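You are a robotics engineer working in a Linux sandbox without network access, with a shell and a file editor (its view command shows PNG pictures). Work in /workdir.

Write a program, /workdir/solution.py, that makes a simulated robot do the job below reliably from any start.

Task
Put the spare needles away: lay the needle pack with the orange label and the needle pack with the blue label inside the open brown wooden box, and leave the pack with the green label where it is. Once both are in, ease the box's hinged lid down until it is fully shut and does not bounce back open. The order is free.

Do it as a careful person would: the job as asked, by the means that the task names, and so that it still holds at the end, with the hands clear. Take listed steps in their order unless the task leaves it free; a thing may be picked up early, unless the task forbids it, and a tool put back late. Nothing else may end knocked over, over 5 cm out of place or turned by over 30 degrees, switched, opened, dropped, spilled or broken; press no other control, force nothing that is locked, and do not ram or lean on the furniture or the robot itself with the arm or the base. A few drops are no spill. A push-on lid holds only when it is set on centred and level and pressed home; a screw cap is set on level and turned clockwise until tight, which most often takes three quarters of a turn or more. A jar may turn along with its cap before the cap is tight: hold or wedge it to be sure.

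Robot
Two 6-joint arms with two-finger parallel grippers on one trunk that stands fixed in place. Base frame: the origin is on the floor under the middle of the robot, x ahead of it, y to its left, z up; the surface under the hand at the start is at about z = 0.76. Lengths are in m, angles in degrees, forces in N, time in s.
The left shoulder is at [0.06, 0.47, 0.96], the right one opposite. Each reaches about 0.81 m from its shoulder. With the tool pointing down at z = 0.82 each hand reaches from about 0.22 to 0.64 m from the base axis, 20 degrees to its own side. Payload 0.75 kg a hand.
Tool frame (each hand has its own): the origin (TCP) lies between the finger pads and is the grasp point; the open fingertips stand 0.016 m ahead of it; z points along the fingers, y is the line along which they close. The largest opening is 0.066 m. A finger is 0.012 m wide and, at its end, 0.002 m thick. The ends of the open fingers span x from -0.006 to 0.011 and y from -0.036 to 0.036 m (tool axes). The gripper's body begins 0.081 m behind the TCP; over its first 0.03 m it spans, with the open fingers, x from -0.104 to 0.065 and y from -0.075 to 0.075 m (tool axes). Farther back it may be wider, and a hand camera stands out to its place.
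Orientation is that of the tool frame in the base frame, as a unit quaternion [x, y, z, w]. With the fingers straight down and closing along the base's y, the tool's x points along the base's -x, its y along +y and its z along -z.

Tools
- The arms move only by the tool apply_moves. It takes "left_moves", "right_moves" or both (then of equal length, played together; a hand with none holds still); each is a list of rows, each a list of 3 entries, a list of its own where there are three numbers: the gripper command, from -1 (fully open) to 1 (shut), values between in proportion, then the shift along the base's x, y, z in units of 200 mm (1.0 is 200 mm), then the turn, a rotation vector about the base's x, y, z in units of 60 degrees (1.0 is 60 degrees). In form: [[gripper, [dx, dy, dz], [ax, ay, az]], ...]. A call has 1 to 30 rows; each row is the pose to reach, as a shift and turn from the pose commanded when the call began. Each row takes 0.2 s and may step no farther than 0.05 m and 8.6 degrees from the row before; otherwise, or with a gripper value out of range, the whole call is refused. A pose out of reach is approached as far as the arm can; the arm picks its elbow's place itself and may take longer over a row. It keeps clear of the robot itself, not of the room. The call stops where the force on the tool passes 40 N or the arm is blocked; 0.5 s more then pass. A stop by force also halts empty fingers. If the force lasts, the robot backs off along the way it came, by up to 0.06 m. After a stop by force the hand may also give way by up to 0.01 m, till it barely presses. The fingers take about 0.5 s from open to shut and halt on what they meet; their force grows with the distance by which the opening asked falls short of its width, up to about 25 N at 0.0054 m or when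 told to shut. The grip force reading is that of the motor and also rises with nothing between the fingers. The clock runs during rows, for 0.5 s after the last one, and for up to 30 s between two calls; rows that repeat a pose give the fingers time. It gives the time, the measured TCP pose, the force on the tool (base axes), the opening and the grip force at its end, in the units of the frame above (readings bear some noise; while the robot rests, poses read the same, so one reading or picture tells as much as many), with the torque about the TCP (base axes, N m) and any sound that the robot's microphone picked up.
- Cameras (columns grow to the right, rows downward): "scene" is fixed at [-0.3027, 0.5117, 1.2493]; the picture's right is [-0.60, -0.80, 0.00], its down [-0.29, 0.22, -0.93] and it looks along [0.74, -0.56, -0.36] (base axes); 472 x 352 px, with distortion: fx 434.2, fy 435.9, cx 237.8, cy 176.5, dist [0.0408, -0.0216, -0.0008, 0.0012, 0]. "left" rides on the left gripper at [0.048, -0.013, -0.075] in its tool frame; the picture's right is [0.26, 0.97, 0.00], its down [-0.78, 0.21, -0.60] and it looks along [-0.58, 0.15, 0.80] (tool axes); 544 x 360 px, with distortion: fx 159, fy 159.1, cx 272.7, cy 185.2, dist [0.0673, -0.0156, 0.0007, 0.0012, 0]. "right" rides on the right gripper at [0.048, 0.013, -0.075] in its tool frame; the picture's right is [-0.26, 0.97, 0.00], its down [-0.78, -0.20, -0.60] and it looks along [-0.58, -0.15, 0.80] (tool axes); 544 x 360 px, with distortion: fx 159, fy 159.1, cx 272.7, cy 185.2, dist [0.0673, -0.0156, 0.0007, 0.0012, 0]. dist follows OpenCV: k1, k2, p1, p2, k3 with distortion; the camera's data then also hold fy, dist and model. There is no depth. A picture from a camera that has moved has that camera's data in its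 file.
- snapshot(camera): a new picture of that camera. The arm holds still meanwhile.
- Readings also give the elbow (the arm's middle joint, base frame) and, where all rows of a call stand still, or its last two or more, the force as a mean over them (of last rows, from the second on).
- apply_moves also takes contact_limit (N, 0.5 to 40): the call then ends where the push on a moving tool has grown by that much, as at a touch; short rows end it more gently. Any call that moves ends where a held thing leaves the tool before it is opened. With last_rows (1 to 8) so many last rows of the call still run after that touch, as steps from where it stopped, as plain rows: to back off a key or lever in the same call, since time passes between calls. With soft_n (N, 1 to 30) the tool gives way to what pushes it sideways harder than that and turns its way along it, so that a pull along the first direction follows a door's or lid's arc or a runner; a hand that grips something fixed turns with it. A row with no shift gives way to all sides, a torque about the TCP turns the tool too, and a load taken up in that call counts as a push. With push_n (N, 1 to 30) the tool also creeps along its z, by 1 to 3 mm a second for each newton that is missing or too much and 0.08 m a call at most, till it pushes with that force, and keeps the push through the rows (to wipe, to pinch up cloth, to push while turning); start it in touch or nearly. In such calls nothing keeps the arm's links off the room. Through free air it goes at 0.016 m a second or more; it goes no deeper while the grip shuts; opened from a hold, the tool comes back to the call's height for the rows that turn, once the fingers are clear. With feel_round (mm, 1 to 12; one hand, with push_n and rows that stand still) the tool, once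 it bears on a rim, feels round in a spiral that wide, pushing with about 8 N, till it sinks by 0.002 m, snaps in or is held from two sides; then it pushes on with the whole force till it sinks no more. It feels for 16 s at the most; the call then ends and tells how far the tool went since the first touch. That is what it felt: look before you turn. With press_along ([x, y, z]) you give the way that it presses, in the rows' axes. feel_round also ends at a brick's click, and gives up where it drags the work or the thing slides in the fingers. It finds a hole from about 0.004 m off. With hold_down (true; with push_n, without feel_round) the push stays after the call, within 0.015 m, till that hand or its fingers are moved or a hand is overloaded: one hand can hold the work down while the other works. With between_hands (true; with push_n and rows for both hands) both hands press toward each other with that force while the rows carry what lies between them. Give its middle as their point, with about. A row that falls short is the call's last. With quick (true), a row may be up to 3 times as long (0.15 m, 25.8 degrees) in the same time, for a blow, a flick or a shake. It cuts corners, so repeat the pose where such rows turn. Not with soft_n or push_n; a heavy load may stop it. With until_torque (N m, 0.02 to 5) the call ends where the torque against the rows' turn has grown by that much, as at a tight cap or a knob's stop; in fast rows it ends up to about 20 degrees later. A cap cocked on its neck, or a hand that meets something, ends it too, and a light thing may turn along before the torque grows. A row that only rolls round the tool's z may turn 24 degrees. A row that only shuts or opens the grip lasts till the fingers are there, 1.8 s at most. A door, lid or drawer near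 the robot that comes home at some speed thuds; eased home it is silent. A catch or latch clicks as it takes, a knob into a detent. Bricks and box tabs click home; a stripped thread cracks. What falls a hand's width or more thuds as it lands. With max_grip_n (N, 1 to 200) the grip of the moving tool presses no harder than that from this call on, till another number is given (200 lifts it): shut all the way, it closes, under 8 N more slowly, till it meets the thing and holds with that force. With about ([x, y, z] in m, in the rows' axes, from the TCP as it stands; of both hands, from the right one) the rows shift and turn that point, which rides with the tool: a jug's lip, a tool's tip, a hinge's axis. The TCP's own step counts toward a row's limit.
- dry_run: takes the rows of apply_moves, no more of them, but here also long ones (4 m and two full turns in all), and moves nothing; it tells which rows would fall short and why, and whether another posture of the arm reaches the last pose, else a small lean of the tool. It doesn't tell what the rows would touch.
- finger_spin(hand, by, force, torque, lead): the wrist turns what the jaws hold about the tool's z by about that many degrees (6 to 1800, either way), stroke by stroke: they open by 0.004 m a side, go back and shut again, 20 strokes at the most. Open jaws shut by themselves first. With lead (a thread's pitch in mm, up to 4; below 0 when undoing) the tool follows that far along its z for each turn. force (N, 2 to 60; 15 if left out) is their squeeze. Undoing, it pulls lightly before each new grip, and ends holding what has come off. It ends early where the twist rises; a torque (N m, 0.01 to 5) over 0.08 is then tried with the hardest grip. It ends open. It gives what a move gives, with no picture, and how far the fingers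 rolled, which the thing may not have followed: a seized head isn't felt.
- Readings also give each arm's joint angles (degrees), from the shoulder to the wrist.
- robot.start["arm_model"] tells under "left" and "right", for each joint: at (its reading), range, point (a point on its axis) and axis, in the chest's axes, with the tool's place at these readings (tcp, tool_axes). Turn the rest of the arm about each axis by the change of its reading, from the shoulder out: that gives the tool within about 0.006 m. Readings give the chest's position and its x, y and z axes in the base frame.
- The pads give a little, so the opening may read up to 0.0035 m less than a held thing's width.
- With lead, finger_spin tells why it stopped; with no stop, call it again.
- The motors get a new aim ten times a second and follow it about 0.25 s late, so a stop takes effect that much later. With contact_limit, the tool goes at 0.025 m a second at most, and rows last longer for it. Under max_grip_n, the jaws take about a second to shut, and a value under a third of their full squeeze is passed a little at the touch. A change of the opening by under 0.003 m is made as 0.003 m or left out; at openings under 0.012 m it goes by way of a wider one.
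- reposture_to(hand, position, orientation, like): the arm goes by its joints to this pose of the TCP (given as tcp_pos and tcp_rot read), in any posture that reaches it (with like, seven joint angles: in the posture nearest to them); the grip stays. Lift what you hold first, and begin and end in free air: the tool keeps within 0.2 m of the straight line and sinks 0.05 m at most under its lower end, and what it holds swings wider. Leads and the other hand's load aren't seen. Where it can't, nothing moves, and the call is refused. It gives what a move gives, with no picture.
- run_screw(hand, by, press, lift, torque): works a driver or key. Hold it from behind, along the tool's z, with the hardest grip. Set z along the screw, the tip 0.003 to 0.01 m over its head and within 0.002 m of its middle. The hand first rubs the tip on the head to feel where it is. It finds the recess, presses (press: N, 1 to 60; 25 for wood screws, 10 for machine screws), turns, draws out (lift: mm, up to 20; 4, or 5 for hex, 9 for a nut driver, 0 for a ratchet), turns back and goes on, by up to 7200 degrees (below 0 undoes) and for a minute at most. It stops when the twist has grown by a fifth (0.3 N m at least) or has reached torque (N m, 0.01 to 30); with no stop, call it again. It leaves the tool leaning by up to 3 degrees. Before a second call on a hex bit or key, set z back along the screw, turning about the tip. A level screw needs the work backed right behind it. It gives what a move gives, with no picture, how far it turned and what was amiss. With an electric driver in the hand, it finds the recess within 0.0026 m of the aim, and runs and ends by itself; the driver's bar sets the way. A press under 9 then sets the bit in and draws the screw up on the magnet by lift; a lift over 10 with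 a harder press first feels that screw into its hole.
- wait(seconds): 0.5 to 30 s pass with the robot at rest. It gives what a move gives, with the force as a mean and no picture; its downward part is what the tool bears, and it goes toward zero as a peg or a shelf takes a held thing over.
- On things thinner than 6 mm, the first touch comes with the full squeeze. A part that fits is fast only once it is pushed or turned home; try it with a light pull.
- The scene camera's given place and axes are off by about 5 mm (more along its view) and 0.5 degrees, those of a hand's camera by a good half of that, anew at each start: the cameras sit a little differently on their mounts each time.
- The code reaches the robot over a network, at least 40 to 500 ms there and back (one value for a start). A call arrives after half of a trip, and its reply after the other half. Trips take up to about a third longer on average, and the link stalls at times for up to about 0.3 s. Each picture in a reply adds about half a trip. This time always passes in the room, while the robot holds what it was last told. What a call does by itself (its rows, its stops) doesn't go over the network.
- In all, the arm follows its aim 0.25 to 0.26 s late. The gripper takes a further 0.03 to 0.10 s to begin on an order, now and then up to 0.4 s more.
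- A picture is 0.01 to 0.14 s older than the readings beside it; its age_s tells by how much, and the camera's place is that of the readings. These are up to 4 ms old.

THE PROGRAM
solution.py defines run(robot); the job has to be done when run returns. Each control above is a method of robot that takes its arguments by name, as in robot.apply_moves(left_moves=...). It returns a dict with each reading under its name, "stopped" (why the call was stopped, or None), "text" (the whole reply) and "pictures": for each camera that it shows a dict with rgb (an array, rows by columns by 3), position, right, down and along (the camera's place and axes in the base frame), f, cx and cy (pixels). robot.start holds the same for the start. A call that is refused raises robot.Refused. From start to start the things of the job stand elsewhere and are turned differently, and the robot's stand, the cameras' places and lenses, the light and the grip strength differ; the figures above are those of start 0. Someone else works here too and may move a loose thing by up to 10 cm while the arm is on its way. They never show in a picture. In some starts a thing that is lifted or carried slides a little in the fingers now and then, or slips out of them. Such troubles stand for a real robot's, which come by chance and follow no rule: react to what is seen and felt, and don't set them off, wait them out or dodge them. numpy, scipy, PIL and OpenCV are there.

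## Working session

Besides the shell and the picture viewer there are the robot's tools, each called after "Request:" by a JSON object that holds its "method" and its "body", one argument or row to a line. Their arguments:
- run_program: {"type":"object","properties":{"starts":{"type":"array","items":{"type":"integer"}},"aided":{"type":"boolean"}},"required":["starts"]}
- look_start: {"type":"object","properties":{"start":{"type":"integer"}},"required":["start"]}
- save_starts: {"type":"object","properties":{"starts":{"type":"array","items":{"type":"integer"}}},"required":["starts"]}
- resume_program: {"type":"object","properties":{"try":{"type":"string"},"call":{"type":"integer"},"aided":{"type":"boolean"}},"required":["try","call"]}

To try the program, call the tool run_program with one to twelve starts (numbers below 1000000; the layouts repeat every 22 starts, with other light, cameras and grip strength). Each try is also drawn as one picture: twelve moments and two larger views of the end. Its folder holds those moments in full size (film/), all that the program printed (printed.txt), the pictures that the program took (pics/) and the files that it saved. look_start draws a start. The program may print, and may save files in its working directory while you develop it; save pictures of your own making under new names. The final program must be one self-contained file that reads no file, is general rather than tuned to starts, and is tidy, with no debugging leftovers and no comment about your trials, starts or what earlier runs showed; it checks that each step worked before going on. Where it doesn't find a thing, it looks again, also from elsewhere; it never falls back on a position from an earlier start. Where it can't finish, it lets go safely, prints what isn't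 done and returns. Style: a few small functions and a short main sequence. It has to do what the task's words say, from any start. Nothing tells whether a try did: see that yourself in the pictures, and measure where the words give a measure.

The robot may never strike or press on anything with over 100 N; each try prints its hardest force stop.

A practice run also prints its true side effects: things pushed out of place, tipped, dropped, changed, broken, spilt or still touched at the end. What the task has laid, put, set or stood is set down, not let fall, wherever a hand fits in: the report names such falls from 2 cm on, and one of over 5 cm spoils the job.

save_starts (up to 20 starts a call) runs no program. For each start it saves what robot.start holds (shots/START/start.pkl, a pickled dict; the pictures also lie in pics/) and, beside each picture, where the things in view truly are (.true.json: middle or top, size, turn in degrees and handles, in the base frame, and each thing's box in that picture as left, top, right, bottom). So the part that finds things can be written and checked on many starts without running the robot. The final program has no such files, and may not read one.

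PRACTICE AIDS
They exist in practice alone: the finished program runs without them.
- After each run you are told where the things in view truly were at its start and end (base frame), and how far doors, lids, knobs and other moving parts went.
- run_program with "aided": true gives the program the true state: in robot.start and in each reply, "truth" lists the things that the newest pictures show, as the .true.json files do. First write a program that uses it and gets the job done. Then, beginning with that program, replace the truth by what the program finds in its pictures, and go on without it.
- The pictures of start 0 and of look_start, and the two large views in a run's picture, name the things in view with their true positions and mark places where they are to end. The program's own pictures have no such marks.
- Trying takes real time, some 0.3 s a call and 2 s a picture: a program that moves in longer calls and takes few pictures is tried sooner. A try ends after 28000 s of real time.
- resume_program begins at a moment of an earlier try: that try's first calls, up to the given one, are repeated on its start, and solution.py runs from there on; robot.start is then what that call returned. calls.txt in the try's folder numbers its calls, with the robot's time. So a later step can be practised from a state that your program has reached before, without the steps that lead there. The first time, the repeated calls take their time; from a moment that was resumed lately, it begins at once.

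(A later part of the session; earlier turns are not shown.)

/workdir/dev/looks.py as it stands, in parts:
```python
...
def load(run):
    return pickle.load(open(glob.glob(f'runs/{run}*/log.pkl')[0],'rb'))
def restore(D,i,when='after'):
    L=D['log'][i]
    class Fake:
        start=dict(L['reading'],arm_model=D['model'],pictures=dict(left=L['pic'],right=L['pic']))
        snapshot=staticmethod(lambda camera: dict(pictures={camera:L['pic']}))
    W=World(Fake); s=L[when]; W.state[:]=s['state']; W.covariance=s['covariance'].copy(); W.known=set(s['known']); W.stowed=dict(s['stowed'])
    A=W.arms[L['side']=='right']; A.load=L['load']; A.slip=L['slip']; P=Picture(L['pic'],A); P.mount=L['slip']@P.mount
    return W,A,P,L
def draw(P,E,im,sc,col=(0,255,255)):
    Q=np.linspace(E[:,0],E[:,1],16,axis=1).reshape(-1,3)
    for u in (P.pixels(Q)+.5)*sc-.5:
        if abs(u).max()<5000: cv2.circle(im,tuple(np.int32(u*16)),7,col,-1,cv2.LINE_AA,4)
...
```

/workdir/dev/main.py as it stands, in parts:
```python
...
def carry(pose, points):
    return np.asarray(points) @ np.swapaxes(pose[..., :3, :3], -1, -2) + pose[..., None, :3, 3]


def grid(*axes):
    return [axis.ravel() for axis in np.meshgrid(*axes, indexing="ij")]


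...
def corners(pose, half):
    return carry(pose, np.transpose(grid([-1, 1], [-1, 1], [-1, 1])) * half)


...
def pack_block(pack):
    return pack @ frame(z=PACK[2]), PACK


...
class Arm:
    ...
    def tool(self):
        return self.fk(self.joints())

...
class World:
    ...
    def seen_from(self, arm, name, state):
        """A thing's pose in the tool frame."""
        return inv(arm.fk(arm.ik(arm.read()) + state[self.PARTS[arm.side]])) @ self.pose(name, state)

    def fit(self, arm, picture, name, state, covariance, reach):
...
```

View /workdir/runs/015_start9/film.png

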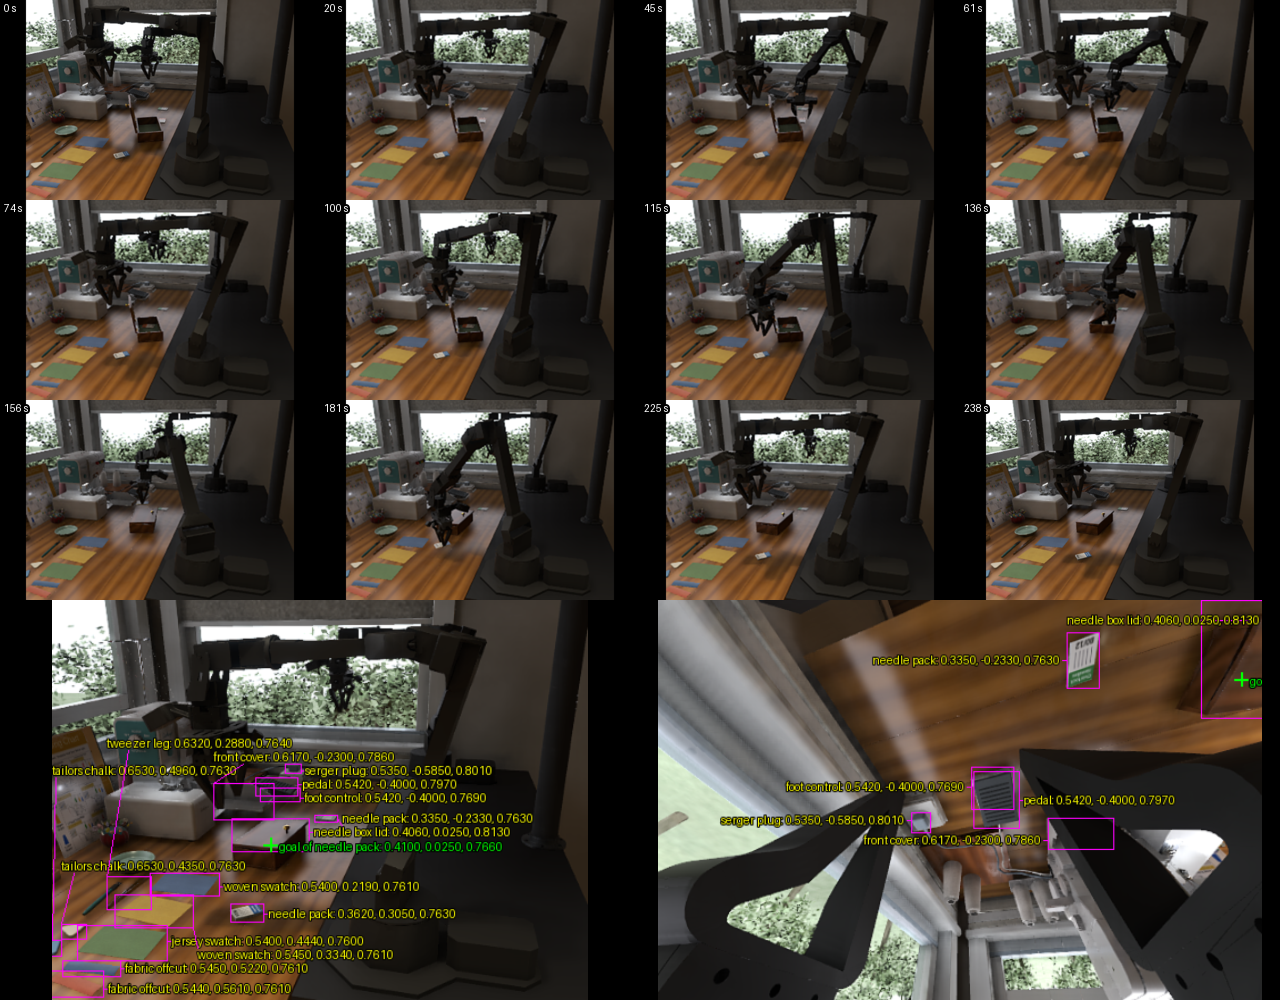

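```bash
cd /workdir && sed -E 's/(box:[0-9.]+ box:[0-9.]+)( box:[0-9.]+)+/\1../' runs/015_start9/log.txt | cut -c1-330; python3 dev/looks.py 015_start9 0 1 2 5 6 7 10 11 12 c=3
```

```text
> find box
    t=4.4 apply_moves r n=18 pos [0.3297, -0.4227, 1.0409] F [12.7, 2.7, 5.3] gap 0.066 0.2 
    t=7.4 apply_moves l n=12 pos [0.297, 0.1499, 0.9996] F [1.6, 0.6, 5.9] gap 0.066 0.1 
  LOOK#0 left orange:0.85 box:0.73 box:0.57 seen=['box', 'orange'] box=[0.322, 0.069, 290.281] orange=[0.29, -0.078, 185.13] lid=99.9 off=[0.7, -0.5, -0.7, -6.9, -0.5, -1.0] cpu=2.8
    t=11.7 apply_moves l n=4 pos [0.3011, 0.0798, 1.0042] F [-9.7, 18.0, -7.5] gap 0.066 0.1 
  LOOK#1 left orange:0.96 orange:0.96 green:0.78 box:0.71 box:0.71.. seen=['box', 'green', 'orange'] box=[0.317, 0.067, 290.038] green=[0.314, -0.248, 267.261] orange=[0.285, -0.081, 184.911] lid=99.8 off=[0.6, -0.5, -0.3, -7.5, -0.8, -0.3] cpu=4.1
> stow orange
> find orange
    t=20.0 apply_moves l n=17 pos [0.3297, 0.4482, 1.05] F [13.5, -3.4, 4.6] gap 0.066 0.2 
    t=24.0 apply_moves r n=17 pos [0.2494, -0.0781, 1.0131] F [-6.2, -15.6, -6.4] gap 0.066 0.1 
  LOOK#2 right orange:0.83 orange:0.82 box:0.63 box:0.63.. seen=['box', 'orange'] box=[0.324, 0.071, 291.66] orange=[0.296, -0.077, 186.823] lid=99.8 off=[0.3, -0.5, -0.2, -0.6, 1.1, 2.6] cpu=3.9
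> plan_carry orange
< plan_carry right z=[0.0, -0.0, -1.0] w=0.036 box_spots
> pick right orange
    t=33.3 apply_moves r n=3 pos [0.2495, -0.0772, 1.0134] F [-4.5, -7.8, -2.2] gap 0.053 0.0 
    t=38.7 apply_moves r n=24 pos [0.2967, -0.0764, 0.8565] F [0.5, 2.2, 6.2] gap 0.053 0.0 
  LOOK#3 right orange:0.81 orange:0.81 box:0.60 box:0.60.. seen=['box', 'orange'] box=[0.326, 0.075, 291.702] orange=[0.298, -0.071, 186.943] lid=99.9 off=[-0.1, -0.5, 0.9, 0.3, -1.1, 1.2] cpu=1.9
    t=42.3 apply_moves r n=5 pos [0.2993, -0.0651, 0.8118] F [-6.9, -12.3, 3.6] gap 0.053 0.0 
  LOOK#4 right orange:0.84 orange:0.84 box:0.32 box:0.29 seen=['orange'] orange=[0.298, -0.072, 187.128] lid=99.9 off=[0.1, -0.5, 0.8, 0.2, -0.9, 1.5] cpu=1.3
    t=45.1 apply_moves r n=4 pos [0.2982, -0.0694, 0.7862] F [1.2, 2.3, 4.8] gap 0.053 0.0 
    t=46.4 apply_moves r n=4 pos [0.2989, -0.0687, 0.7762] F [-5.9, -14.0, 12.8] gap 0.0533 0.7 
    t=47.6 apply_moves r n=3 pos [0.2989, -0.0687, 0.7762] F [-0.4, -1.2, 10.0] gap 0.0536 1.1 
    t=48.8 apply_moves r n=3 pos [0.2988, -0.0687, 0.7762] F [1.1, -1.1, 6.2] gap 0.0533 1.3 
    t=50.8 apply_moves r n=3 pos [0.2958, -0.0687, 0.7757] F [-0.7, -0.8, 7.0] gap 0.0354 11.3 
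< pick True
> lay right orange
    t=52.2 apply_moves r n=4 pos [0.2973, -0.0681, 0.8137] F [-0.6, 0.5, -9.1] gap 0.0354 10.9 
      lay cost 2.8126 in box [0.03, -0.0] z [0.16, 0.06, -0.98]
    t=60.7 apply_moves r n=30 pos [0.3335, 0.0121, 0.8618] F [-8.8, -17.1, 0.0] gap 0.0354 10.7 
    t=63.1 apply_moves r n=11 pos [0.3352, 0.0278, 0.8565] F [-5.6, -11.3, -2.5] gap 0.0 0.0 
      TEXT stopped in row 5 (right hand): the held thing left the tool; the commanded pose is now the measured one
< lay False
> let_go right
    t=65.1 apply_moves r n=3 pos [0.3351, 0.0276, 0.8567] F [-6.3, -10.3, -1.3] gap 0.0463 0.0 
    t=66.9 apply_moves r n=6 pos [0.3279, 0.0207, 0.914] F [1.3, 0.9, -8.3] gap 0.0463 0.1 
> find box
    t=73.5 apply_moves r n=30 pos [0.3932, -0.3185, 1.0441] F [13.6, 7.4, 2.6] gap 0.0463 0.1 
    t=76.7 apply_moves r n=13 pos [0.3306, -0.4226, 1.0609] F [12.4, 2.5, 2.7] gap 0.0463 0.0 
    t=80.7 apply_moves l n=17 pos [0.2998, 0.082, 1.0039] F [-8.3, 18.3, -4.4] gap 0.066 0.0 
  LOOK#5 left orange:1.06 orange:1.06 green:0.77 green:0.77 box:0.69 box:0.69.. seen=['box', 'green', 'orange'] box=[0.324, 0.076, 291.926] green=[0.332, -0.238, 269.263] orange=[0.341, 0.024, 274.977] lid=99.9 off=[2.0, -0.8, 0.2, -7.6, -0.8, -0.9] cpu=4.3
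> find orange
    t=86.7 apply_moves l n=5 pos [0.3163, 0.0373, 1.0041] F [-10.4, 21.7, -8.1] gap 0.066 0.1 
  LOOK#6 left orange:1.07 orange:1.07 blue:0.83 green:0.76 green:0.76 box:0.73 box:0.73.. seen=['blue', 'box', 'green', 'orange'] blue=[0.371, 0.297, 130.12] box=[0.325, 0.075, -68.076] green=[0.333, -0.24, 269.541] orange=[0.342, 0.023, 274.693] lid=99.9 off=[2.0, -0.8, 0.2, -7.6, -0.9, -1.0] cpu=4.6
> plan_carry orange
> stow blue
> find blue
    t=99.6 apply_moves l n=13 pos [0.3443, 0.3097, 1.0103] F [11.2, -9.3, 4.7] gap 0.066 0.1 
  LOOK#7 left orange:0.89 orange:0.90 blue:0.83 blue:0.83 box:0.75 box:0.75.. seen=['blue', 'box', 'orange'] blue=[0.373, 0.295, 129.826] box=[0.326, 0.074, -68.157] orange=[0.343, 0.023, 274.117] lid=100.0 off=[2.3, -1.0, 0.2, -7.8, -0.9, -0.4] cpu=5.6
> plan_carry blue
< plan_carry left z=[0.0, 0.0, -1.0] w=0.036 box_spots
> pick left blue
    t=108.2 apply_moves l n=3 pos [0.3439, 0.3107, 1.0098] F [3.9, -1.5, -2.3] gap 0.0533 0.0 
    t=114.9 apply_moves l n=30 pos [0.371, 0.2986, 0.8703] F [1.6, -1.1, 6.0] gap 0.0533 0.1 
    t=116.1 apply_moves l n=3 pos [0.3714, 0.2985, 0.8613] F [3.2, -2.1, 6.0] gap 0.0533 0.1 
  LOOK#8 left blue:1.02 blue:1.02 box:0.56 box:0.56 seen=['blue', 'box'] blue=[0.373, 0.294, 129.328] box=[0.326, 0.074, -68.133] lid=0.0 off=[2.4, -0.8, 0.6, -8.9, -2.0, 0.3] cpu=1.3
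    t=119.3 apply_moves l n=6 pos [0.3727, 0.299, 0.8109] F [4.0, -3.4, 6.0] gap 0.0533 0.0 
  LOOK#9 left blue:0.97 blue:0.97 box:0.52 box:0.52 seen=['blue', 'box'] blue=[0.373, 0.292, 129.182] box=[0.326, 0.074, -67.996] lid=0.0 off=[2.4, -0.7, 0.7, -9.5, -2.3, 1.0] cpu=1.2
    t=121.8 apply_moves l n=3 pos [0.3713, 0.2976, 0.787] F [4.2, -2.3, 6.2] gap 0.0533 0.0 
    t=123.2 apply_moves l n=4 pos [0.3711, 0.2961, 0.7752] F [1.1, -1.7, 18.0] gap 0.052 0.0 
    t=124.4 apply_moves l n=3 pos [0.3709, 0.2962, 0.7752] F [-0.9, 2.0, 11.3] gap 0.0523 0.0 
    t=125.6 apply_moves l n=3 pos [0.3706, 0.2966, 0.7753] F [1.5, 1.1, 5.1] gap 0.053 0.0 
    t=127.6 apply_moves l n=3 pos [0.3702, 0.2966, 0.7752] F [0.0, 0.5, 4.8] gap 0.0354 12.1 
< pick True
> lay left blue
    t=129.0 apply_moves l n=4 pos [0.3727, 0.2981, 0.8166] F [-3.0, 1.9, -10.0] gap 0.0354 11.2 
      lay cost 39.6791 in box [-0.042, -0.0] z [-0.0, -0.0, -1.0]
    t=135.8 apply_moves l n=21 pos [0.313, 0.1183, 0.8432] F [-8.4, 15.0, 2.0] gap 0.0354 11.6 
  LOOK#10 left box:0.14 box:0.15.. seen=[] lid=0.0 off=[2.4, -0.7, 0.7, -9.5, -2.3, 1.0] cpu=5.3
      lay cost 39.4326 in box [-0.042, -0.0] z [-0.0, -0.0, -1.0]
    t=148.0 apply_moves l n=21 pos [0.3145, 0.1209, 0.8727] F [-7.1, 14.8, -1.2] gap 0.0354 11.9 
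  LOOK#11 left box:0.18 box:0.18.. seen=['box'] box=[0.37, -0.006, -80.196] lid=0.2 off=[2.4, -0.4, 1.3, -9.0, -3.9, 1.0] cpu=5.5
      lay cost 39.9559 in box [-0.042, -0.0] z [-0.0, -0.0, -1.0]
    t=156.0 apply_moves l n=6 pos [0.3613, 0.0472, 0.9071] F [-12.8, 20.4, -2.7] gap 0.0354 11.3 
  LOOK#12 left box:0.62 box:0.62.. seen=['box'] box=[0.263, -0.115, -98.162] lid=0.2 off=[2.7, -1.5, 0.9, -10.9, -3.6, 1.2] cpu=5.9
      lay cost 41.6842 in box [-0.042, 0.0] z [-0.0, 0.0, -1.0]
    t=168.9 apply_moves l n=21 pos [0.2736, -0.0625, 0.8355] F [-9.0, 30.1, 0.6] gap 0.0354 11.5 
  LOOK#13 left box:0.20 box:0.20.. seen=['box'] box=[0.262, -0.038, -81.905] lid=0.2 off=[2.6, -2.5, 0.7, -9.3, -3.7, 1.0] cpu=5.6
    t=180.8 apply_moves l n=21 pos [0.3644, 0.3052, 0.8286] F [12.8, -9.2, -4.9] gap 0.0354 11.6 
    t=182.6 apply_moves l n=6 pos [0.3613, 0.3027, 0.7801] F [1.9, -0.9, 9.3] gap 0.0354 11.5 
    t=184.2 apply_moves l n=5 pos [0.3624, 0.3015, 0.7763] F [-5.7, 2.5, 2.4] gap 0.0354 12.1 
      TEXT stopped in row 5 (left hand): the force on the tool passed its limit at 49 N (the readings are from after the stop); the commanded pose is now the measured one
< lay False
> let_go left
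    t=185.6 apply_moves l n=3 pos [0.3612, 0.3035, 0.7766] F [-5.6, 4.9, 6.0] gap 0.0445 0.1 
    t=187.4 apply_moves l n=6 pos [0.3709, 0.3007, 0.8414] F [-1.5, 2.1, -10.2] gap 0.0463 0.0 
> find box
    t=188.8 apply_moves r n=3 pos [0.3275, -0.4241, 1.0636] F [3.9, 0.7, 2.8] gap 0.066 0.0 
    t=195.4 apply_moves l n=30 pos [0.336, 0.4373, 1.0353] F [-0.7, -1.3, -9.2] gap 0.0463 0.0 
    t=196.6 apply_moves l n=3 pos [0.3272, 0.4476, 1.0473] F [-0.3, -0.8, -8.9] gap 0.0463 0.0 
    t=201.0 apply_moves r n=19 pos [0.2338, -0.0361, 1.0082] F [-5.5, -16.5, -5.0] gap 0.066 0.1 
  LOOK#14 right box:0.31 box:0.31.. seen=['box'] box=[0.148, 0.018, -89.475] lid=0.2 off=[-0.1, -0.2, 1.1, 0.0, -0.8, 1.1] cpu=8.4
    t=211.5 apply_moves r n=7 pos [0.1131, 0.0206, 1.0133] F [-0.5, -20.2, -7.2] gap 0.066 0.0 
  LOOK#15 right box:0.14 box:0.15.. seen=[] lid=0.2 off=[-0.1, -0.2, 1.1, 0.0, -0.8, 1.1] cpu=6.6
> find blue
    t=219.7 apply_moves l n=3 pos [0.3279, 0.4476, 1.0514] F [2.0, -0.4, -2.2] gap 0.066 0.1 
    t=225.1 apply_moves r n=24 pos [0.3303, -0.4254, 1.0554] F [12.5, 3.2, 5.3] gap 0.066 0.1 
    t=227.3 apply_moves l n=8 pos [0.3448, 0.3059, 0.9968] F [-8.6, 5.8, -1.8] gap 0.066 0.1 
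  LOOK#16 left blue:0.81 blue:0.80 box:0.00 box:0.00.. seen=['blue'] blue=[0.369, 0.287, 129.597] lid=0.2 off=[2.7, -2.2, 1.8, -8.9, -3.7, 0.8] cpu=3.2
> plan_carry blue
    t=238.3 apply_moves l n=7 pos [0.3303, 0.4425, 1.0507] F [12.3, -3.9, 3.2] gap 0.066 0.1 
```

View /workdir/dev/a.png

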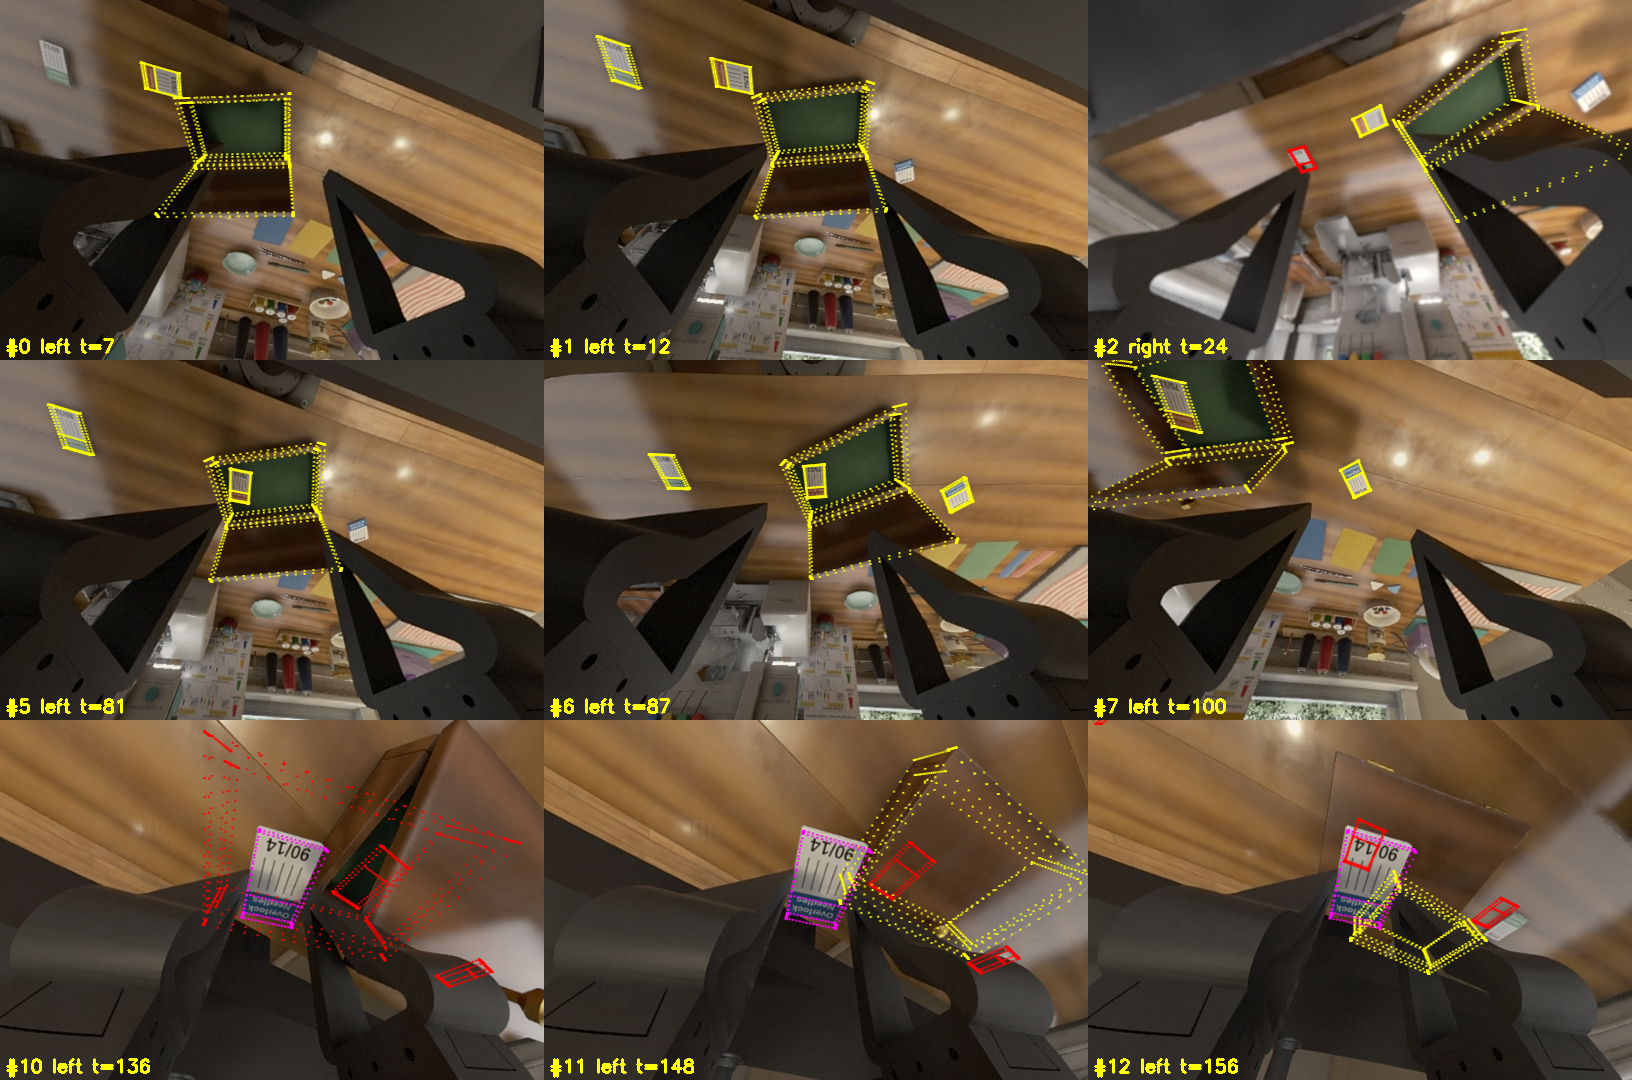

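```bash
cd /workdir && grep -B1 "left the tool" runs/*/log.txt | grep "gap 0.0 \|gap 0.00" | cut -c1-200; python3 dev/looks.py 015_start9 8 9 @015_start22 5 6 7 13 16 24 25 c=3; sed -E 's/(box:[0-9.]+ box:[0-9.]+)( box:[0-9.]+)+/\1../' runs/015_start38/log.txt | cut -c1-260 | sed -n '/shut_lid/,$p'
```

```text
runs/010_start0/log.txt:    t=307.2 apply_moves r n=22 pos [0.3967, 0.095, 0.8728] F [-2.2, -3.0, -0.3] gap 0.0001 0.1 {'stopped': 'stopped in row 19 (right hand): the held thing left the tool; the co
runs/010_start2/log.txt:    t=44.2 apply_moves l n=14 pos [0.3279, 0.1473, 0.8772] F [-3.7, 4.2, -0.2] gap 0.0008 0.0 {'stopped': 'stopped in row 13 (left hand): the held thing left the tool; the comm
runs/010_start3/log.txt:    t=167.1 apply_moves l n=23 pos [0.435, 0.0214, 0.8597] F [-3.9, 4.6, -1.2] gap 0.0 5.7 {'stopped': 'stopped in row 21 (left hand): the held thing left the tool; the command
runs/011_start3/log.txt:    t=199.2 apply_moves l n=26 pos [0.4289, 0.0831, 0.888] F [4.7, -4.3, 1.1] gap 0.0 22.4 {'stopped': 'stopped in row 8 (left hand): the held thing left the tool; the commande
runs/014_start20/log.txt-    t=194.7 apply_moves l n=3 pos [0.433, 0.1045, 0.8358] F [4.1, -3.1, 1.3] gap 0.0 0.6 
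runs/015_start38/log.txt-    t=296.2 apply_moves l n=3 pos [0.2657, 0.2052, 0.8357] F [1.2, 0.8, -0.1] gap 0.0 18.9 
runs/015_start9/log.txt-    t=63.1 apply_moves r n=11 pos [0.3352, 0.0278, 0.8565] F [-5.6, -11.3, -2.5] gap 0.0 0.0 
> shut_lid
> find box
    t=249.9 apply_moves l n=3 pos [0.2541, 0.1703, 1.0037] F [7.7, -16.1, 3.5] gap 0.066 0.1 
  LOOK#15 left orange:1.07 orange:1.08 blue:1.06 blue:1.05 box:0.68 box:0.68.. seen=['blue', 'box', 'orange'] blue=[0.252, 0.146, 197.509] box=[0.29, 0.17, 210.722] orange=[0.328, 0.185, 225.733] lid=99.8 off=[1.2, -0.8, 0.2, -2.3, -0.1, -0.6] cpu=5.1
> plan_swing
< plan_swing left [180, 0, 15, -20]
> take_knob left
    t=259.1 apply_moves l n=3 pos [0.2539, 0.1713, 1.0041] F [4.1, -7.9, -0.3] gap 0.0352 0.1 
    t=262.8 apply_moves l n=15 pos [0.3506, 0.0639, 0.972] F [-18.5, 24.9, -7.3] gap 0.0352 0.1 
  LOOK#16 left box:0.62 box:0.63.. seen=['box'] box=[0.289, 0.17, 210.785] lid=100.0 off=[1.1, -1.7, 0.1, -1.8, 0.1, -0.3] cpu=8.0
    t=273.3 apply_moves l n=8 pos [0.3423, 0.0743, 0.9153] F [16.2, -24.6, 0.7] gap 0.0352 0.1 
  LOOK#17 left box:0.59 box:0.59.. seen=['box'] box=[0.289, 0.171, 210.831] lid=100.0 off=[1.2, -1.6, 0.5, -1.8, -0.3, -0.6] cpu=7.0
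    t=282.0 apply_moves l n=4 pos [0.3379, 0.0816, 0.8958] F [16.3, -23.3, -0.6] gap 0.0352 0.0 
    t=284.9 apply_moves l n=3 pos [0.338, 0.0819, 0.8962] F [11.9, -17.0, 0.0] gap 0.0123 3.7 
< take_knob True
> ease_down left
    t=291.6 apply_moves l n=30 pos [0.2689, 0.1962, 0.8655] F [1.0, -0.6, 6.0] gap 0.0127 3.5 
    t=294.4 apply_moves l n=10 pos [0.2667, 0.2029, 0.8415] F [5.0, -1.9, 9.6] gap 0.012 1.9 
< ease_down True
    t=296.2 apply_moves l n=3 pos [0.2657, 0.2052, 0.8357] F [1.2, 0.8, -0.1] gap 0.0 18.9 
      TEXT stopped in row 3 (left hand): the held thing left the tool; the commanded pose is now the measured one
    t=297.4 apply_moves l n=3 pos [0.2664, 0.2039, 0.8364] F [-1.1, 0.1, 6.2] gap 0.0 18.7 
    t=298.7 apply_moves l n=3 pos [0.2669, 0.2033, 0.8345] F [0.9, -1.5, 8.5] gap 0.0 18.2 
    t=300.0 apply_moves l n=3 pos [0.2678, 0.2025, 0.8331] F [1.5, 0.9, 12.5] gap 0.0 19.1 
    t=301.3 apply_moves l n=3 pos [0.2679, 0.2016, 0.8309] F [-0.3, -0.7, 13.4] gap 0.0 18.5 {'heard': 'click'}
      TEXT heard: click
    t=302.8 apply_moves l n=3 pos [0.2678, 0.2016, 0.8308] F [0.8, 0.1, 2.7] gap 0.0 19.0 
> let_go left
    t=304.3 apply_moves l n=3 pos [0.2689, 0.203, 0.8309] F [4.5, -4.4, 3.3] gap 0.0357 0.1 
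    t=306.2 apply_moves l n=6 pos [0.2691, 0.2025, 0.892] F [1.0, -0.5, -11.3] gap 0.036 0.1 
> find box
    t=307.7 apply_moves l n=3 pos [0.2701, 0.2026, 0.8926] F [2.7, -1.6, -7.1] gap 0.066 0.0 
    t=311.7 apply_moves l n=16 pos [0.2531, 0.1667, 1.0036] F [-7.6, 12.9, -6.3] gap 0.066 0.0 
  LOOK#18 left box:0.78 box:0.78 seen=['box'] box=[0.29, 0.186, -142.174] lid=0.0 off=[1.1, -1.4, 0.7, -2.4, -0.9, -0.3] cpu=2.9
    t=318.1 apply_moves l n=13 pos [0.3313, 0.4265, 1.0453] F [14.6, -3.5, 3.3] gap 0.066 0.0 
```

View /workdir/dev/a.png

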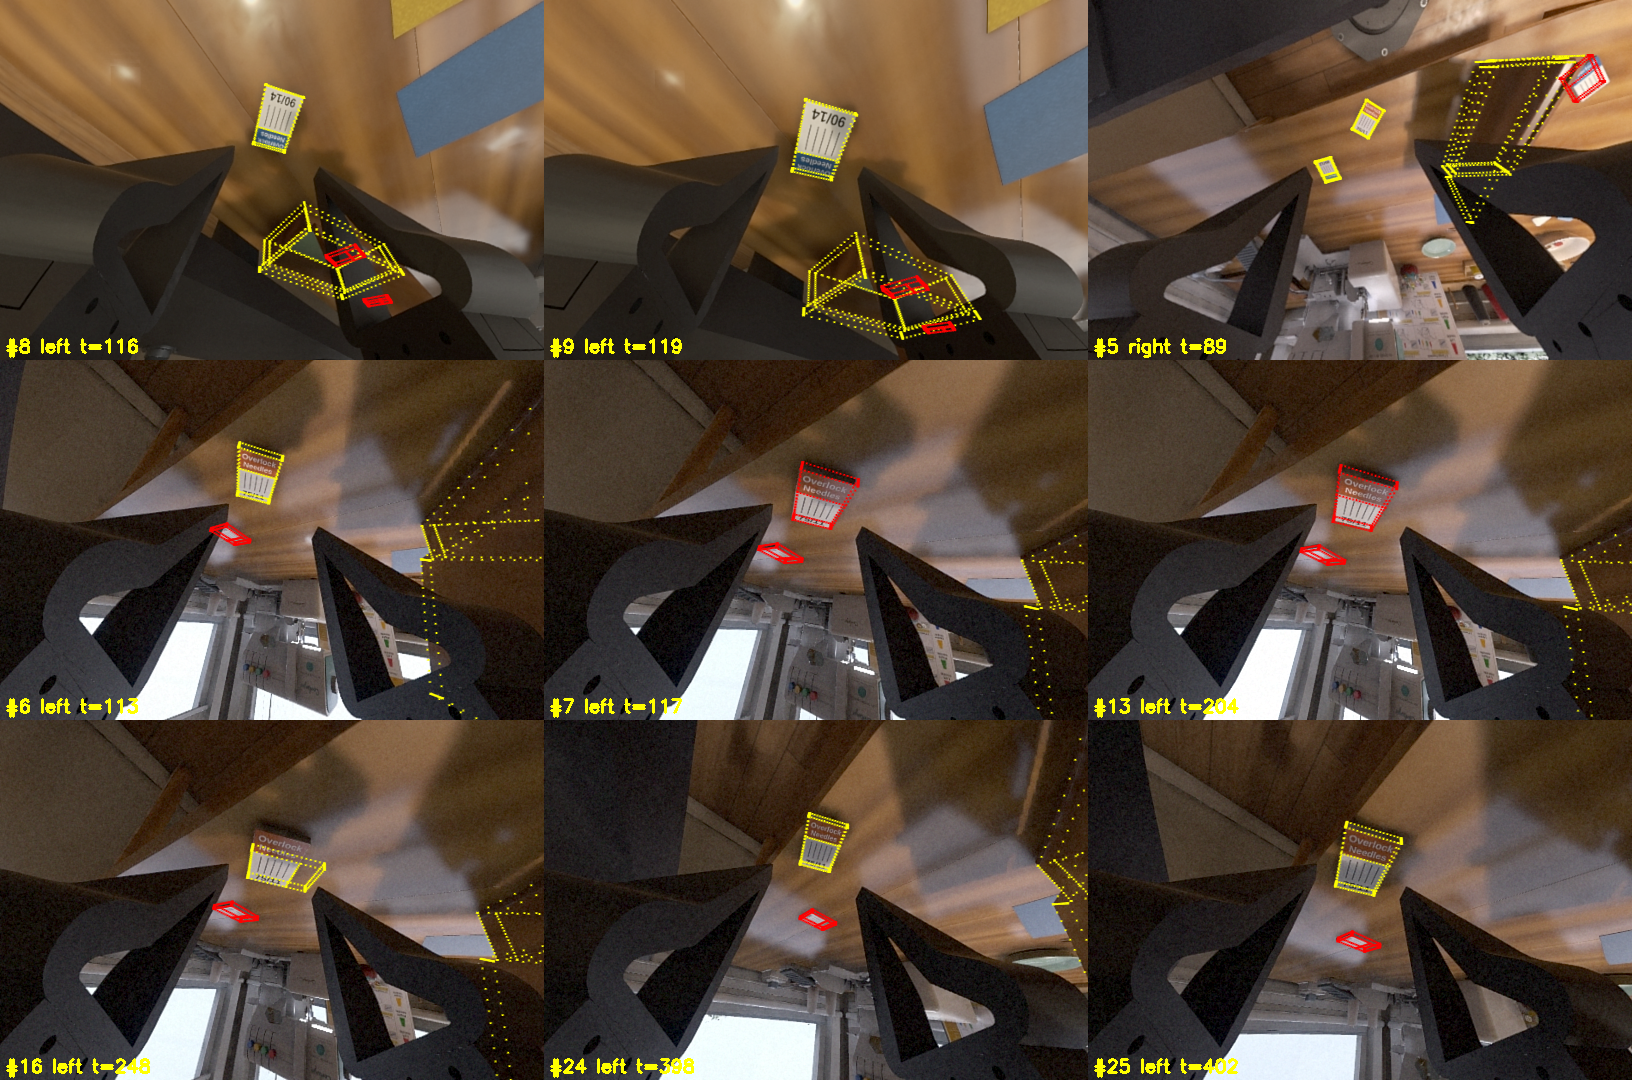

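View /workdir/runs/015_start38/film.png

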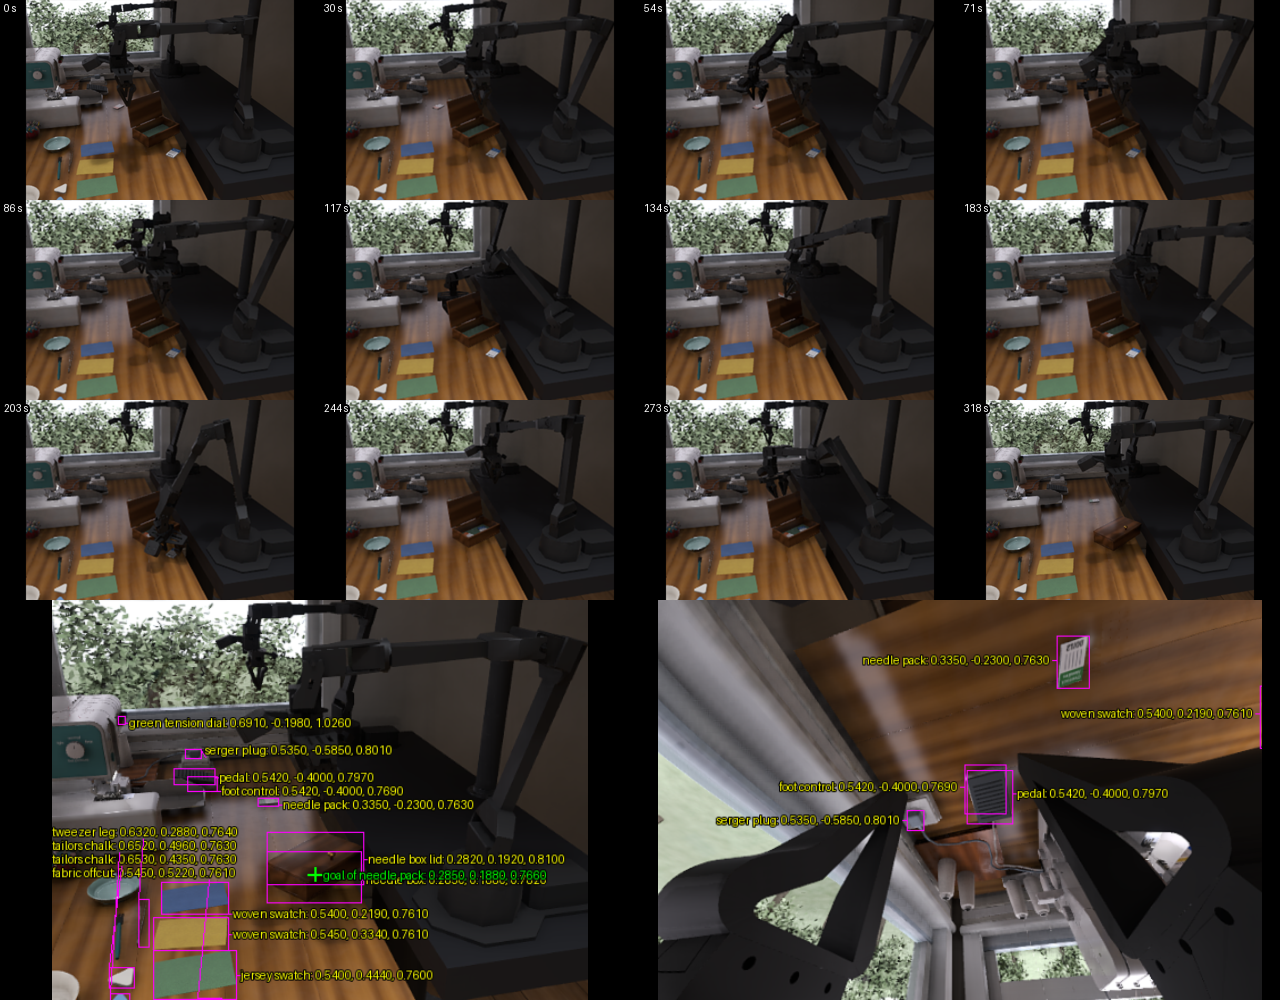

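```bash
cd /workdir && cat dev/looks.py | head -60; ls runs/015_start38/pics | tail -5; ls runs/015_start38/film
```

```text
# python3 dev/looks.py RUN i j k ... [c=3] [s=1] [raw]: the looks of a run with the estimate drawn in
import sys, pickle, glob, cv2, numpy as np, geo
from main import *
Arm.calibrate0=Arm.calibrate; Arm.calibrate=lambda s,p: None
ST=pickle.load(open('shots/0/start.pkl','rb'))
def load(run):
    return pickle.load(open(glob.glob(f'runs/{run}*/log.pkl')[0],'rb'))
def restore(D,i,when='after'):
    L=D['log'][i]
    class Fake:
        start=dict(L['reading'],arm_model=D['model'],pictures=dict(left=L['pic'],right=L['pic']))
        snapshot=staticmethod(lambda camera: dict(pictures={camera:L['pic']}))
    W=World(Fake); s=L[when]; W.state[:]=s['state']; W.covariance=s['covariance'].copy(); W.known=set(s['known']); W.stowed=dict(s['stowed'])
    A=W.arms[L['side']=='right']; A.load=L['load']; A.slip=L['slip']; P=Picture(L['pic'],A); P.mount=L['slip']@P.mount
    return W,A,P,L
def draw(P,E,im,sc,col=(0,255,255)):
    Q=np.linspace(E[:,0],E[:,1],16,axis=1).reshape(-1,3)
    for u in (P.pixels(Q)+.5)*sc-.5:
        if abs(u).max()<5000: cv2.circle(im,tuple(np.int32(u*16)),7,col,-1,cv2.LINE_AA,4)
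def render(D,i,sc=1,raw=False):
    W,A,P,L=restore(D,i); im=cv2.resize((255*(P.rgb[:,:,::-1]/255.)**.7).astype(np.uint8),None,fx=sc,fy=sc,interpolation=cv2.INTER_CUBIC); T=inv(A.tool())
    if not raw:
        for n in W.known: draw(P,box_edges(T@W.pose(n),W.lid()) if n=='box' else pack_edges(T@W.pose(n)),im,sc,(0,255,255) if n in L['seen'] else (0,0,255))
        if A.load is not None: draw(P,pack_edges(A.load),im,sc,(255,0,255))
    cv2.putText(im,f"#{i} {L['side']} t={L['t']:.0f}",(5,im.shape[0]-8),0,.6,(0,255,255),2); return im
if __name__=='__main__':
    o=dict(a.split('=') for a in sys.argv[2:] if '=' in a); ims=[]; D=load(sys.argv[1])
    for a in sys.argv[2:]:
        if a.startswith('@'): D=load(a[1:])
        elif a.lstrip('-').isdigit(): ims.append(render(D,int(a),float(o.get('s',1)),'raw' in sys.argv))
    cv2.imwrite('dev/a.png',geo.grid(ims,int(o.get('c',3))))
107_left.png
110_left.json
110_left.png
127_left.json
127_left.png
00_0s.png
01_30s.png
02_54s.png
03_71s.png
04_86s.png
05_117s.png
06_134s.png
07_183s.png
08_203s.png
09_244s.png
10_273s.png
11_318s.png
```

```bash
cd /workdir && export OMP_NUM_THREADS=1 OPENBLAS_NUM_THREADS=1 && cat > dev/stand.py <<'E'
from looks import *
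ims=[]
for run,i in [('015_start38',18),('015_start38',15),('015_start38',12),('015_start9',2)]:
    D=load(run); W,A,P,L=restore(D,i); sc=1.6
    im=cv2.resize((255*(P.rgb[:,:,::-1]/255.)**.45).astype(np.uint8),None,fx=sc,fy=sc,interpolation=cv2.INTER_CUBIC); T=inv(A.tool())
    for (x,z),c in zip([(0.2,0.83),(0.175,0.79),(0.175,0.76)],[(0,0,255),(0,255,0),(255,0,0)]):
        E=carry(T,np.array([[(x,y,z),(x,y+.1,z)] for y in np.arange(-.5,.6,.1)])); draw(P,E,im,sc,c)
    ims.append(im)
cv2.imwrite('dev/a.png',geo.grid(ims,2))
E
python3 dev/stand.py
```

```text
(no output)
```

View /workdir/dev/a.png

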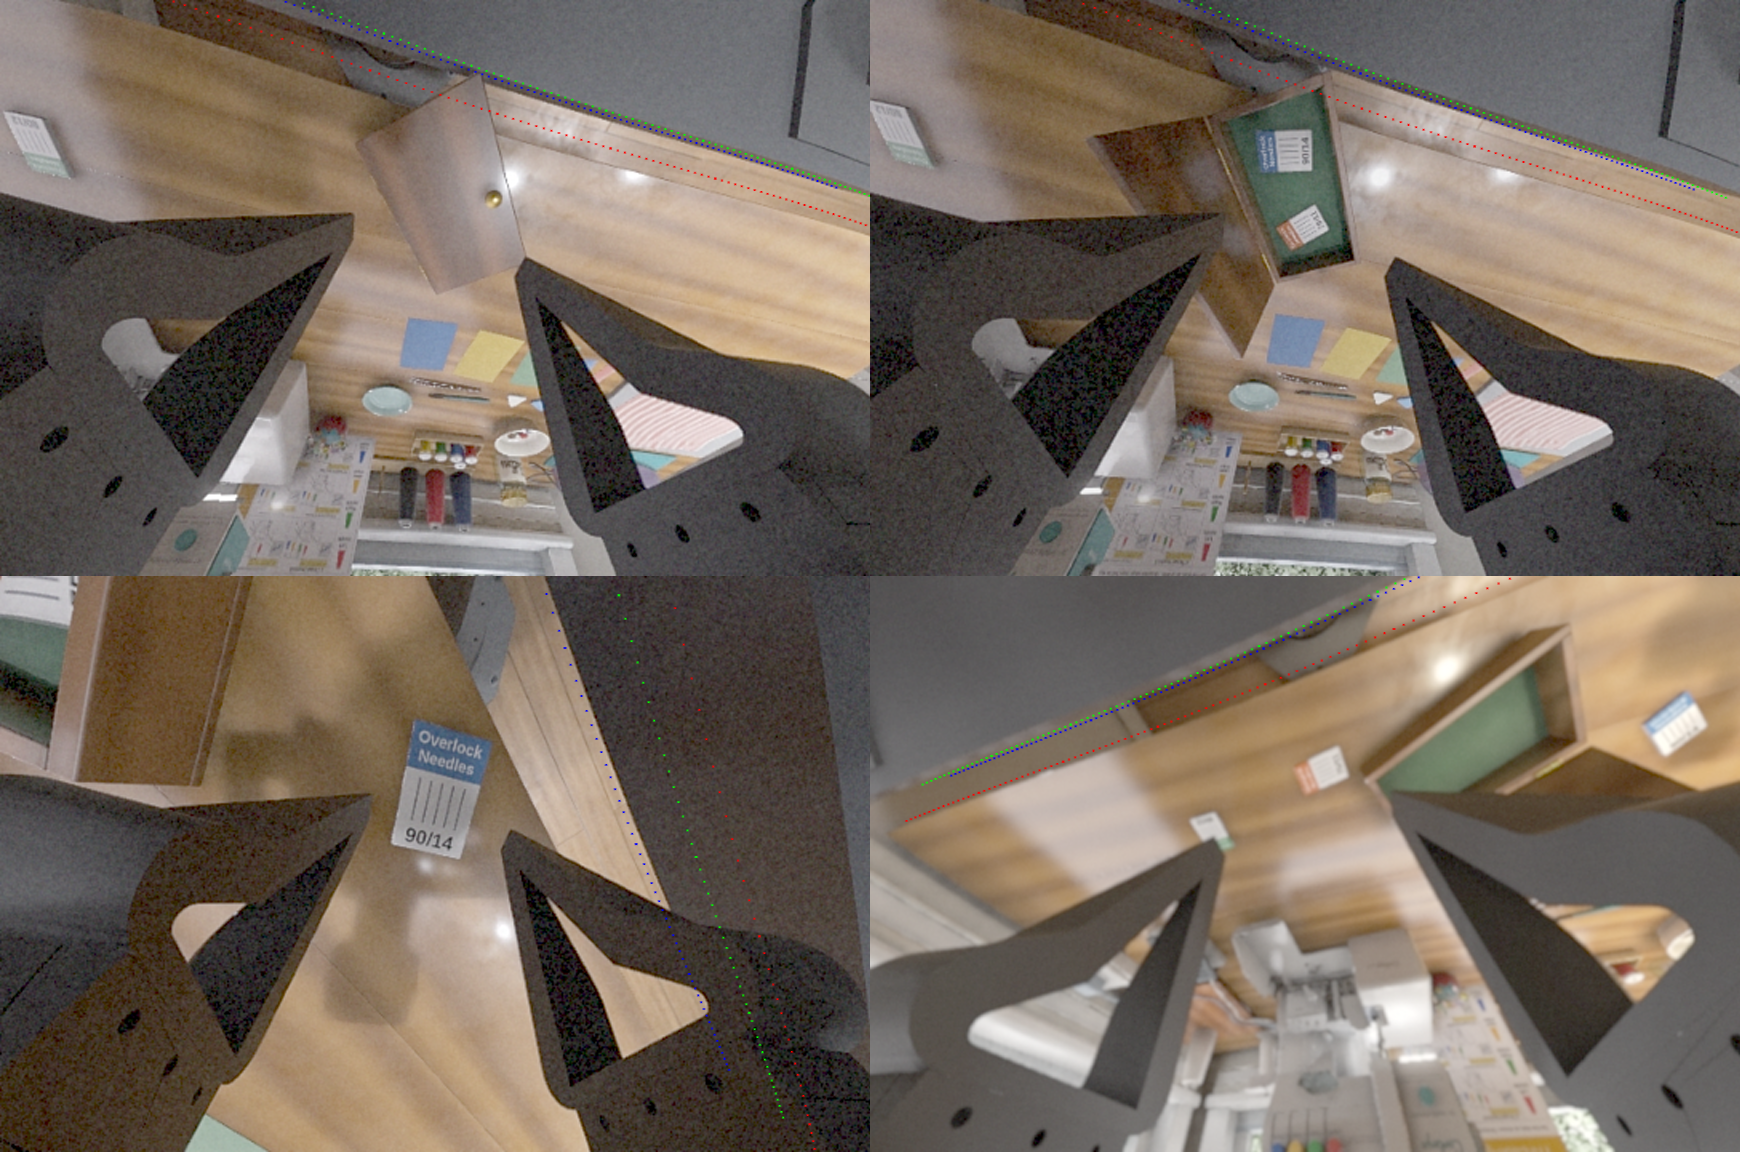

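```bash
cd /workdir && export OMP_NUM_THREADS=1 OPENBLAS_NUM_THREADS=1 && cat > dev/trk.py <<'E'
# tracked pack fits: at the true place, and at places where the pack is not
from looks import *
from multiprocessing import Pool
def one(f):
    D=pickle.load(open(f,'rb')); good=[]; bad=[]
    for i,L in enumerate(D['log']):
        if len(L['names'])!=2: continue
        n=L['names'][0]; W,A,P,L=restore(D,i,'before'); part=W.PARTS[A.side]
        W.covariance[part,part]+=np.diag(W.DRIFT**2)*2
        r=W.fit(A,P,n,W.state,W.covariance,10); after=L['after']['state'][W.PARTS[n]]
        good.append((round(r.strength,2),int(r.evidence),int(norm((r.state[W.PARTS[n]]-after)[:2])*1000)))
        for d in [(0.015,0,0),(0,.02,0),(-.03,0,0),(0,-.04,0),(.06,.02,0),(0,0,40),(-.02,.06,0)]:
            s=W.state.copy(); s[W.PARTS[n]]+=d; r2=W.fit(A,P,n,s,W.covariance,10)
            e=np.abs(corners(*pack_block(W.seen_from(A,n,r2.state)))-corners(*pack_block(W.seen_from(A,n,r.state)))).max()
            if e>0.006: bad.append((round(r2.strength,2),int(r2.evidence)))
    return f.split('/')[1],sorted(good)[:5],sorted(bad)[-4:]
if __name__=='__main__':
    for r in Pool(2).imap(one,sorted(glob.glob('runs/015*/log.pkl')+glob.glob('runs/013*/log.pkl'))): print(*[str(x).replace('np.float64','') for x in r])
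E
time python3 dev/trk.py
```

```text
013_start14 [(0.0, 0, 0), (0.0, 0, 0), ((0.63), 9, 0), ((0.74), 13, 0)] [((0.33), 0), ((0.52), 5), ((0.62), 8), ((0.68), 12)]
013_start16 [(0.0, 0, 0), (0.0, 0, 0), ((0.51), 21, 3), ((0.56), 9, 0), ((0.56), 10, 1)] [((0.53), 1), ((0.55), 10), ((0.62), 7), ((0.64), 19)]
013_start17 [(0.0, 0, 0), (0.0, 0, 0), ((0.71), 24, 1), ((0.78), 20, 0)] [((0.45), 0), ((0.46), 4), ((0.74), 29), ((0.85), 7)]
013_start20 [((0.62), 22, 0), ((0.74), 35, 0)] [((0.46), 9), ((0.57), 13), ((0.69), 23), ((0.7), 23)]
013_start4 [] []
013_start6 [((0.37), 0, 1), ((0.47), 4, 1)] [((0.27), -2), ((0.28), -4), ((0.28), -3), ((0.37), -1)]
013_start7 [(0.0, 0, 0), (0.0, 0, 0), (0.0, 0, 0), ((0.68), 18, 0)] [((0.49), 0), ((0.54), 6), ((0.59), 12), ((0.66), 13)]
013_start8 [(0.0, 0, 0), (0.0, 0, 0), ((0.62), 4, 1), ((0.93), 14, 0)] [((0.25), -3), ((0.3), -1), ((0.32), -1), ((0.37), 0)]
015_start10 [((0.85), 63, 0), ((0.89), 54, 0), ((0.98), 78, 1), ((1.0), 62, 0)] [((0.51), 15), ((0.52), 23), ((0.59), 35), ((0.6), 26)]
015_start11 [((0.77), 56, 0), ((0.79), 40, 0), ((0.93), 74, 0), ((0.96), 60, 1)] [((0.61), 28), ((0.62), 23), ((0.7), 26), ((0.72), 40)]
015_start13 [((0.81), 45, 0), ((0.82), 60, 0), ((0.89), 73, 0), ((0.9), 55, 1)] [((0.57), 26), ((0.58), 13), ((0.58), 18), ((0.61), 11)]
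015_start20 [((0.95), 58, 0), ((0.95), 76, 0), ((1.03), 62, 1), ((1.03), 84, 0)] [((0.51), 16), ((0.52), 12), ((0.63), 25), ((0.66), 25)]
015_start22 [((0.87), 48, 1), ((0.88), 42, 1), ((0.89), 41, 0), ((0.89), 54, 16), ((0.9), 54, 0)] [((0.65), 25), ((0.67), 35), ((0.7), 26), ((0.77), 35)]
015_start36 [((0.89), 48, 0), ((0.96), 74, 1), ((1.0), 84, 0), ((1.05), 69, 0), ((1.07), 68, 0)] [((0.56), 25), ((0.57), 19), ((0.6), 36), ((0.61), 27)]
015_start38 [((0.97), 60, 0), ((0.97), 82, 1), ((1.0), 85, 0), ((1.03), 82, 1), ((1.04), 67, 1)] [((0.51), 23), ((0.53), 15), ((0.58), 27), ((0.75), 30)]
015_start9 [((0.8), 46, 3), ((0.84), 69, 0), ((0.96), 78, 0), ((1.01), 65, 1)] [((0.42), 9), ((0.48), 3), ((0.56), 25), ((0.58), 19)]
real	0m46.487s
user	1m25.319s
sys	0m4.412s
```

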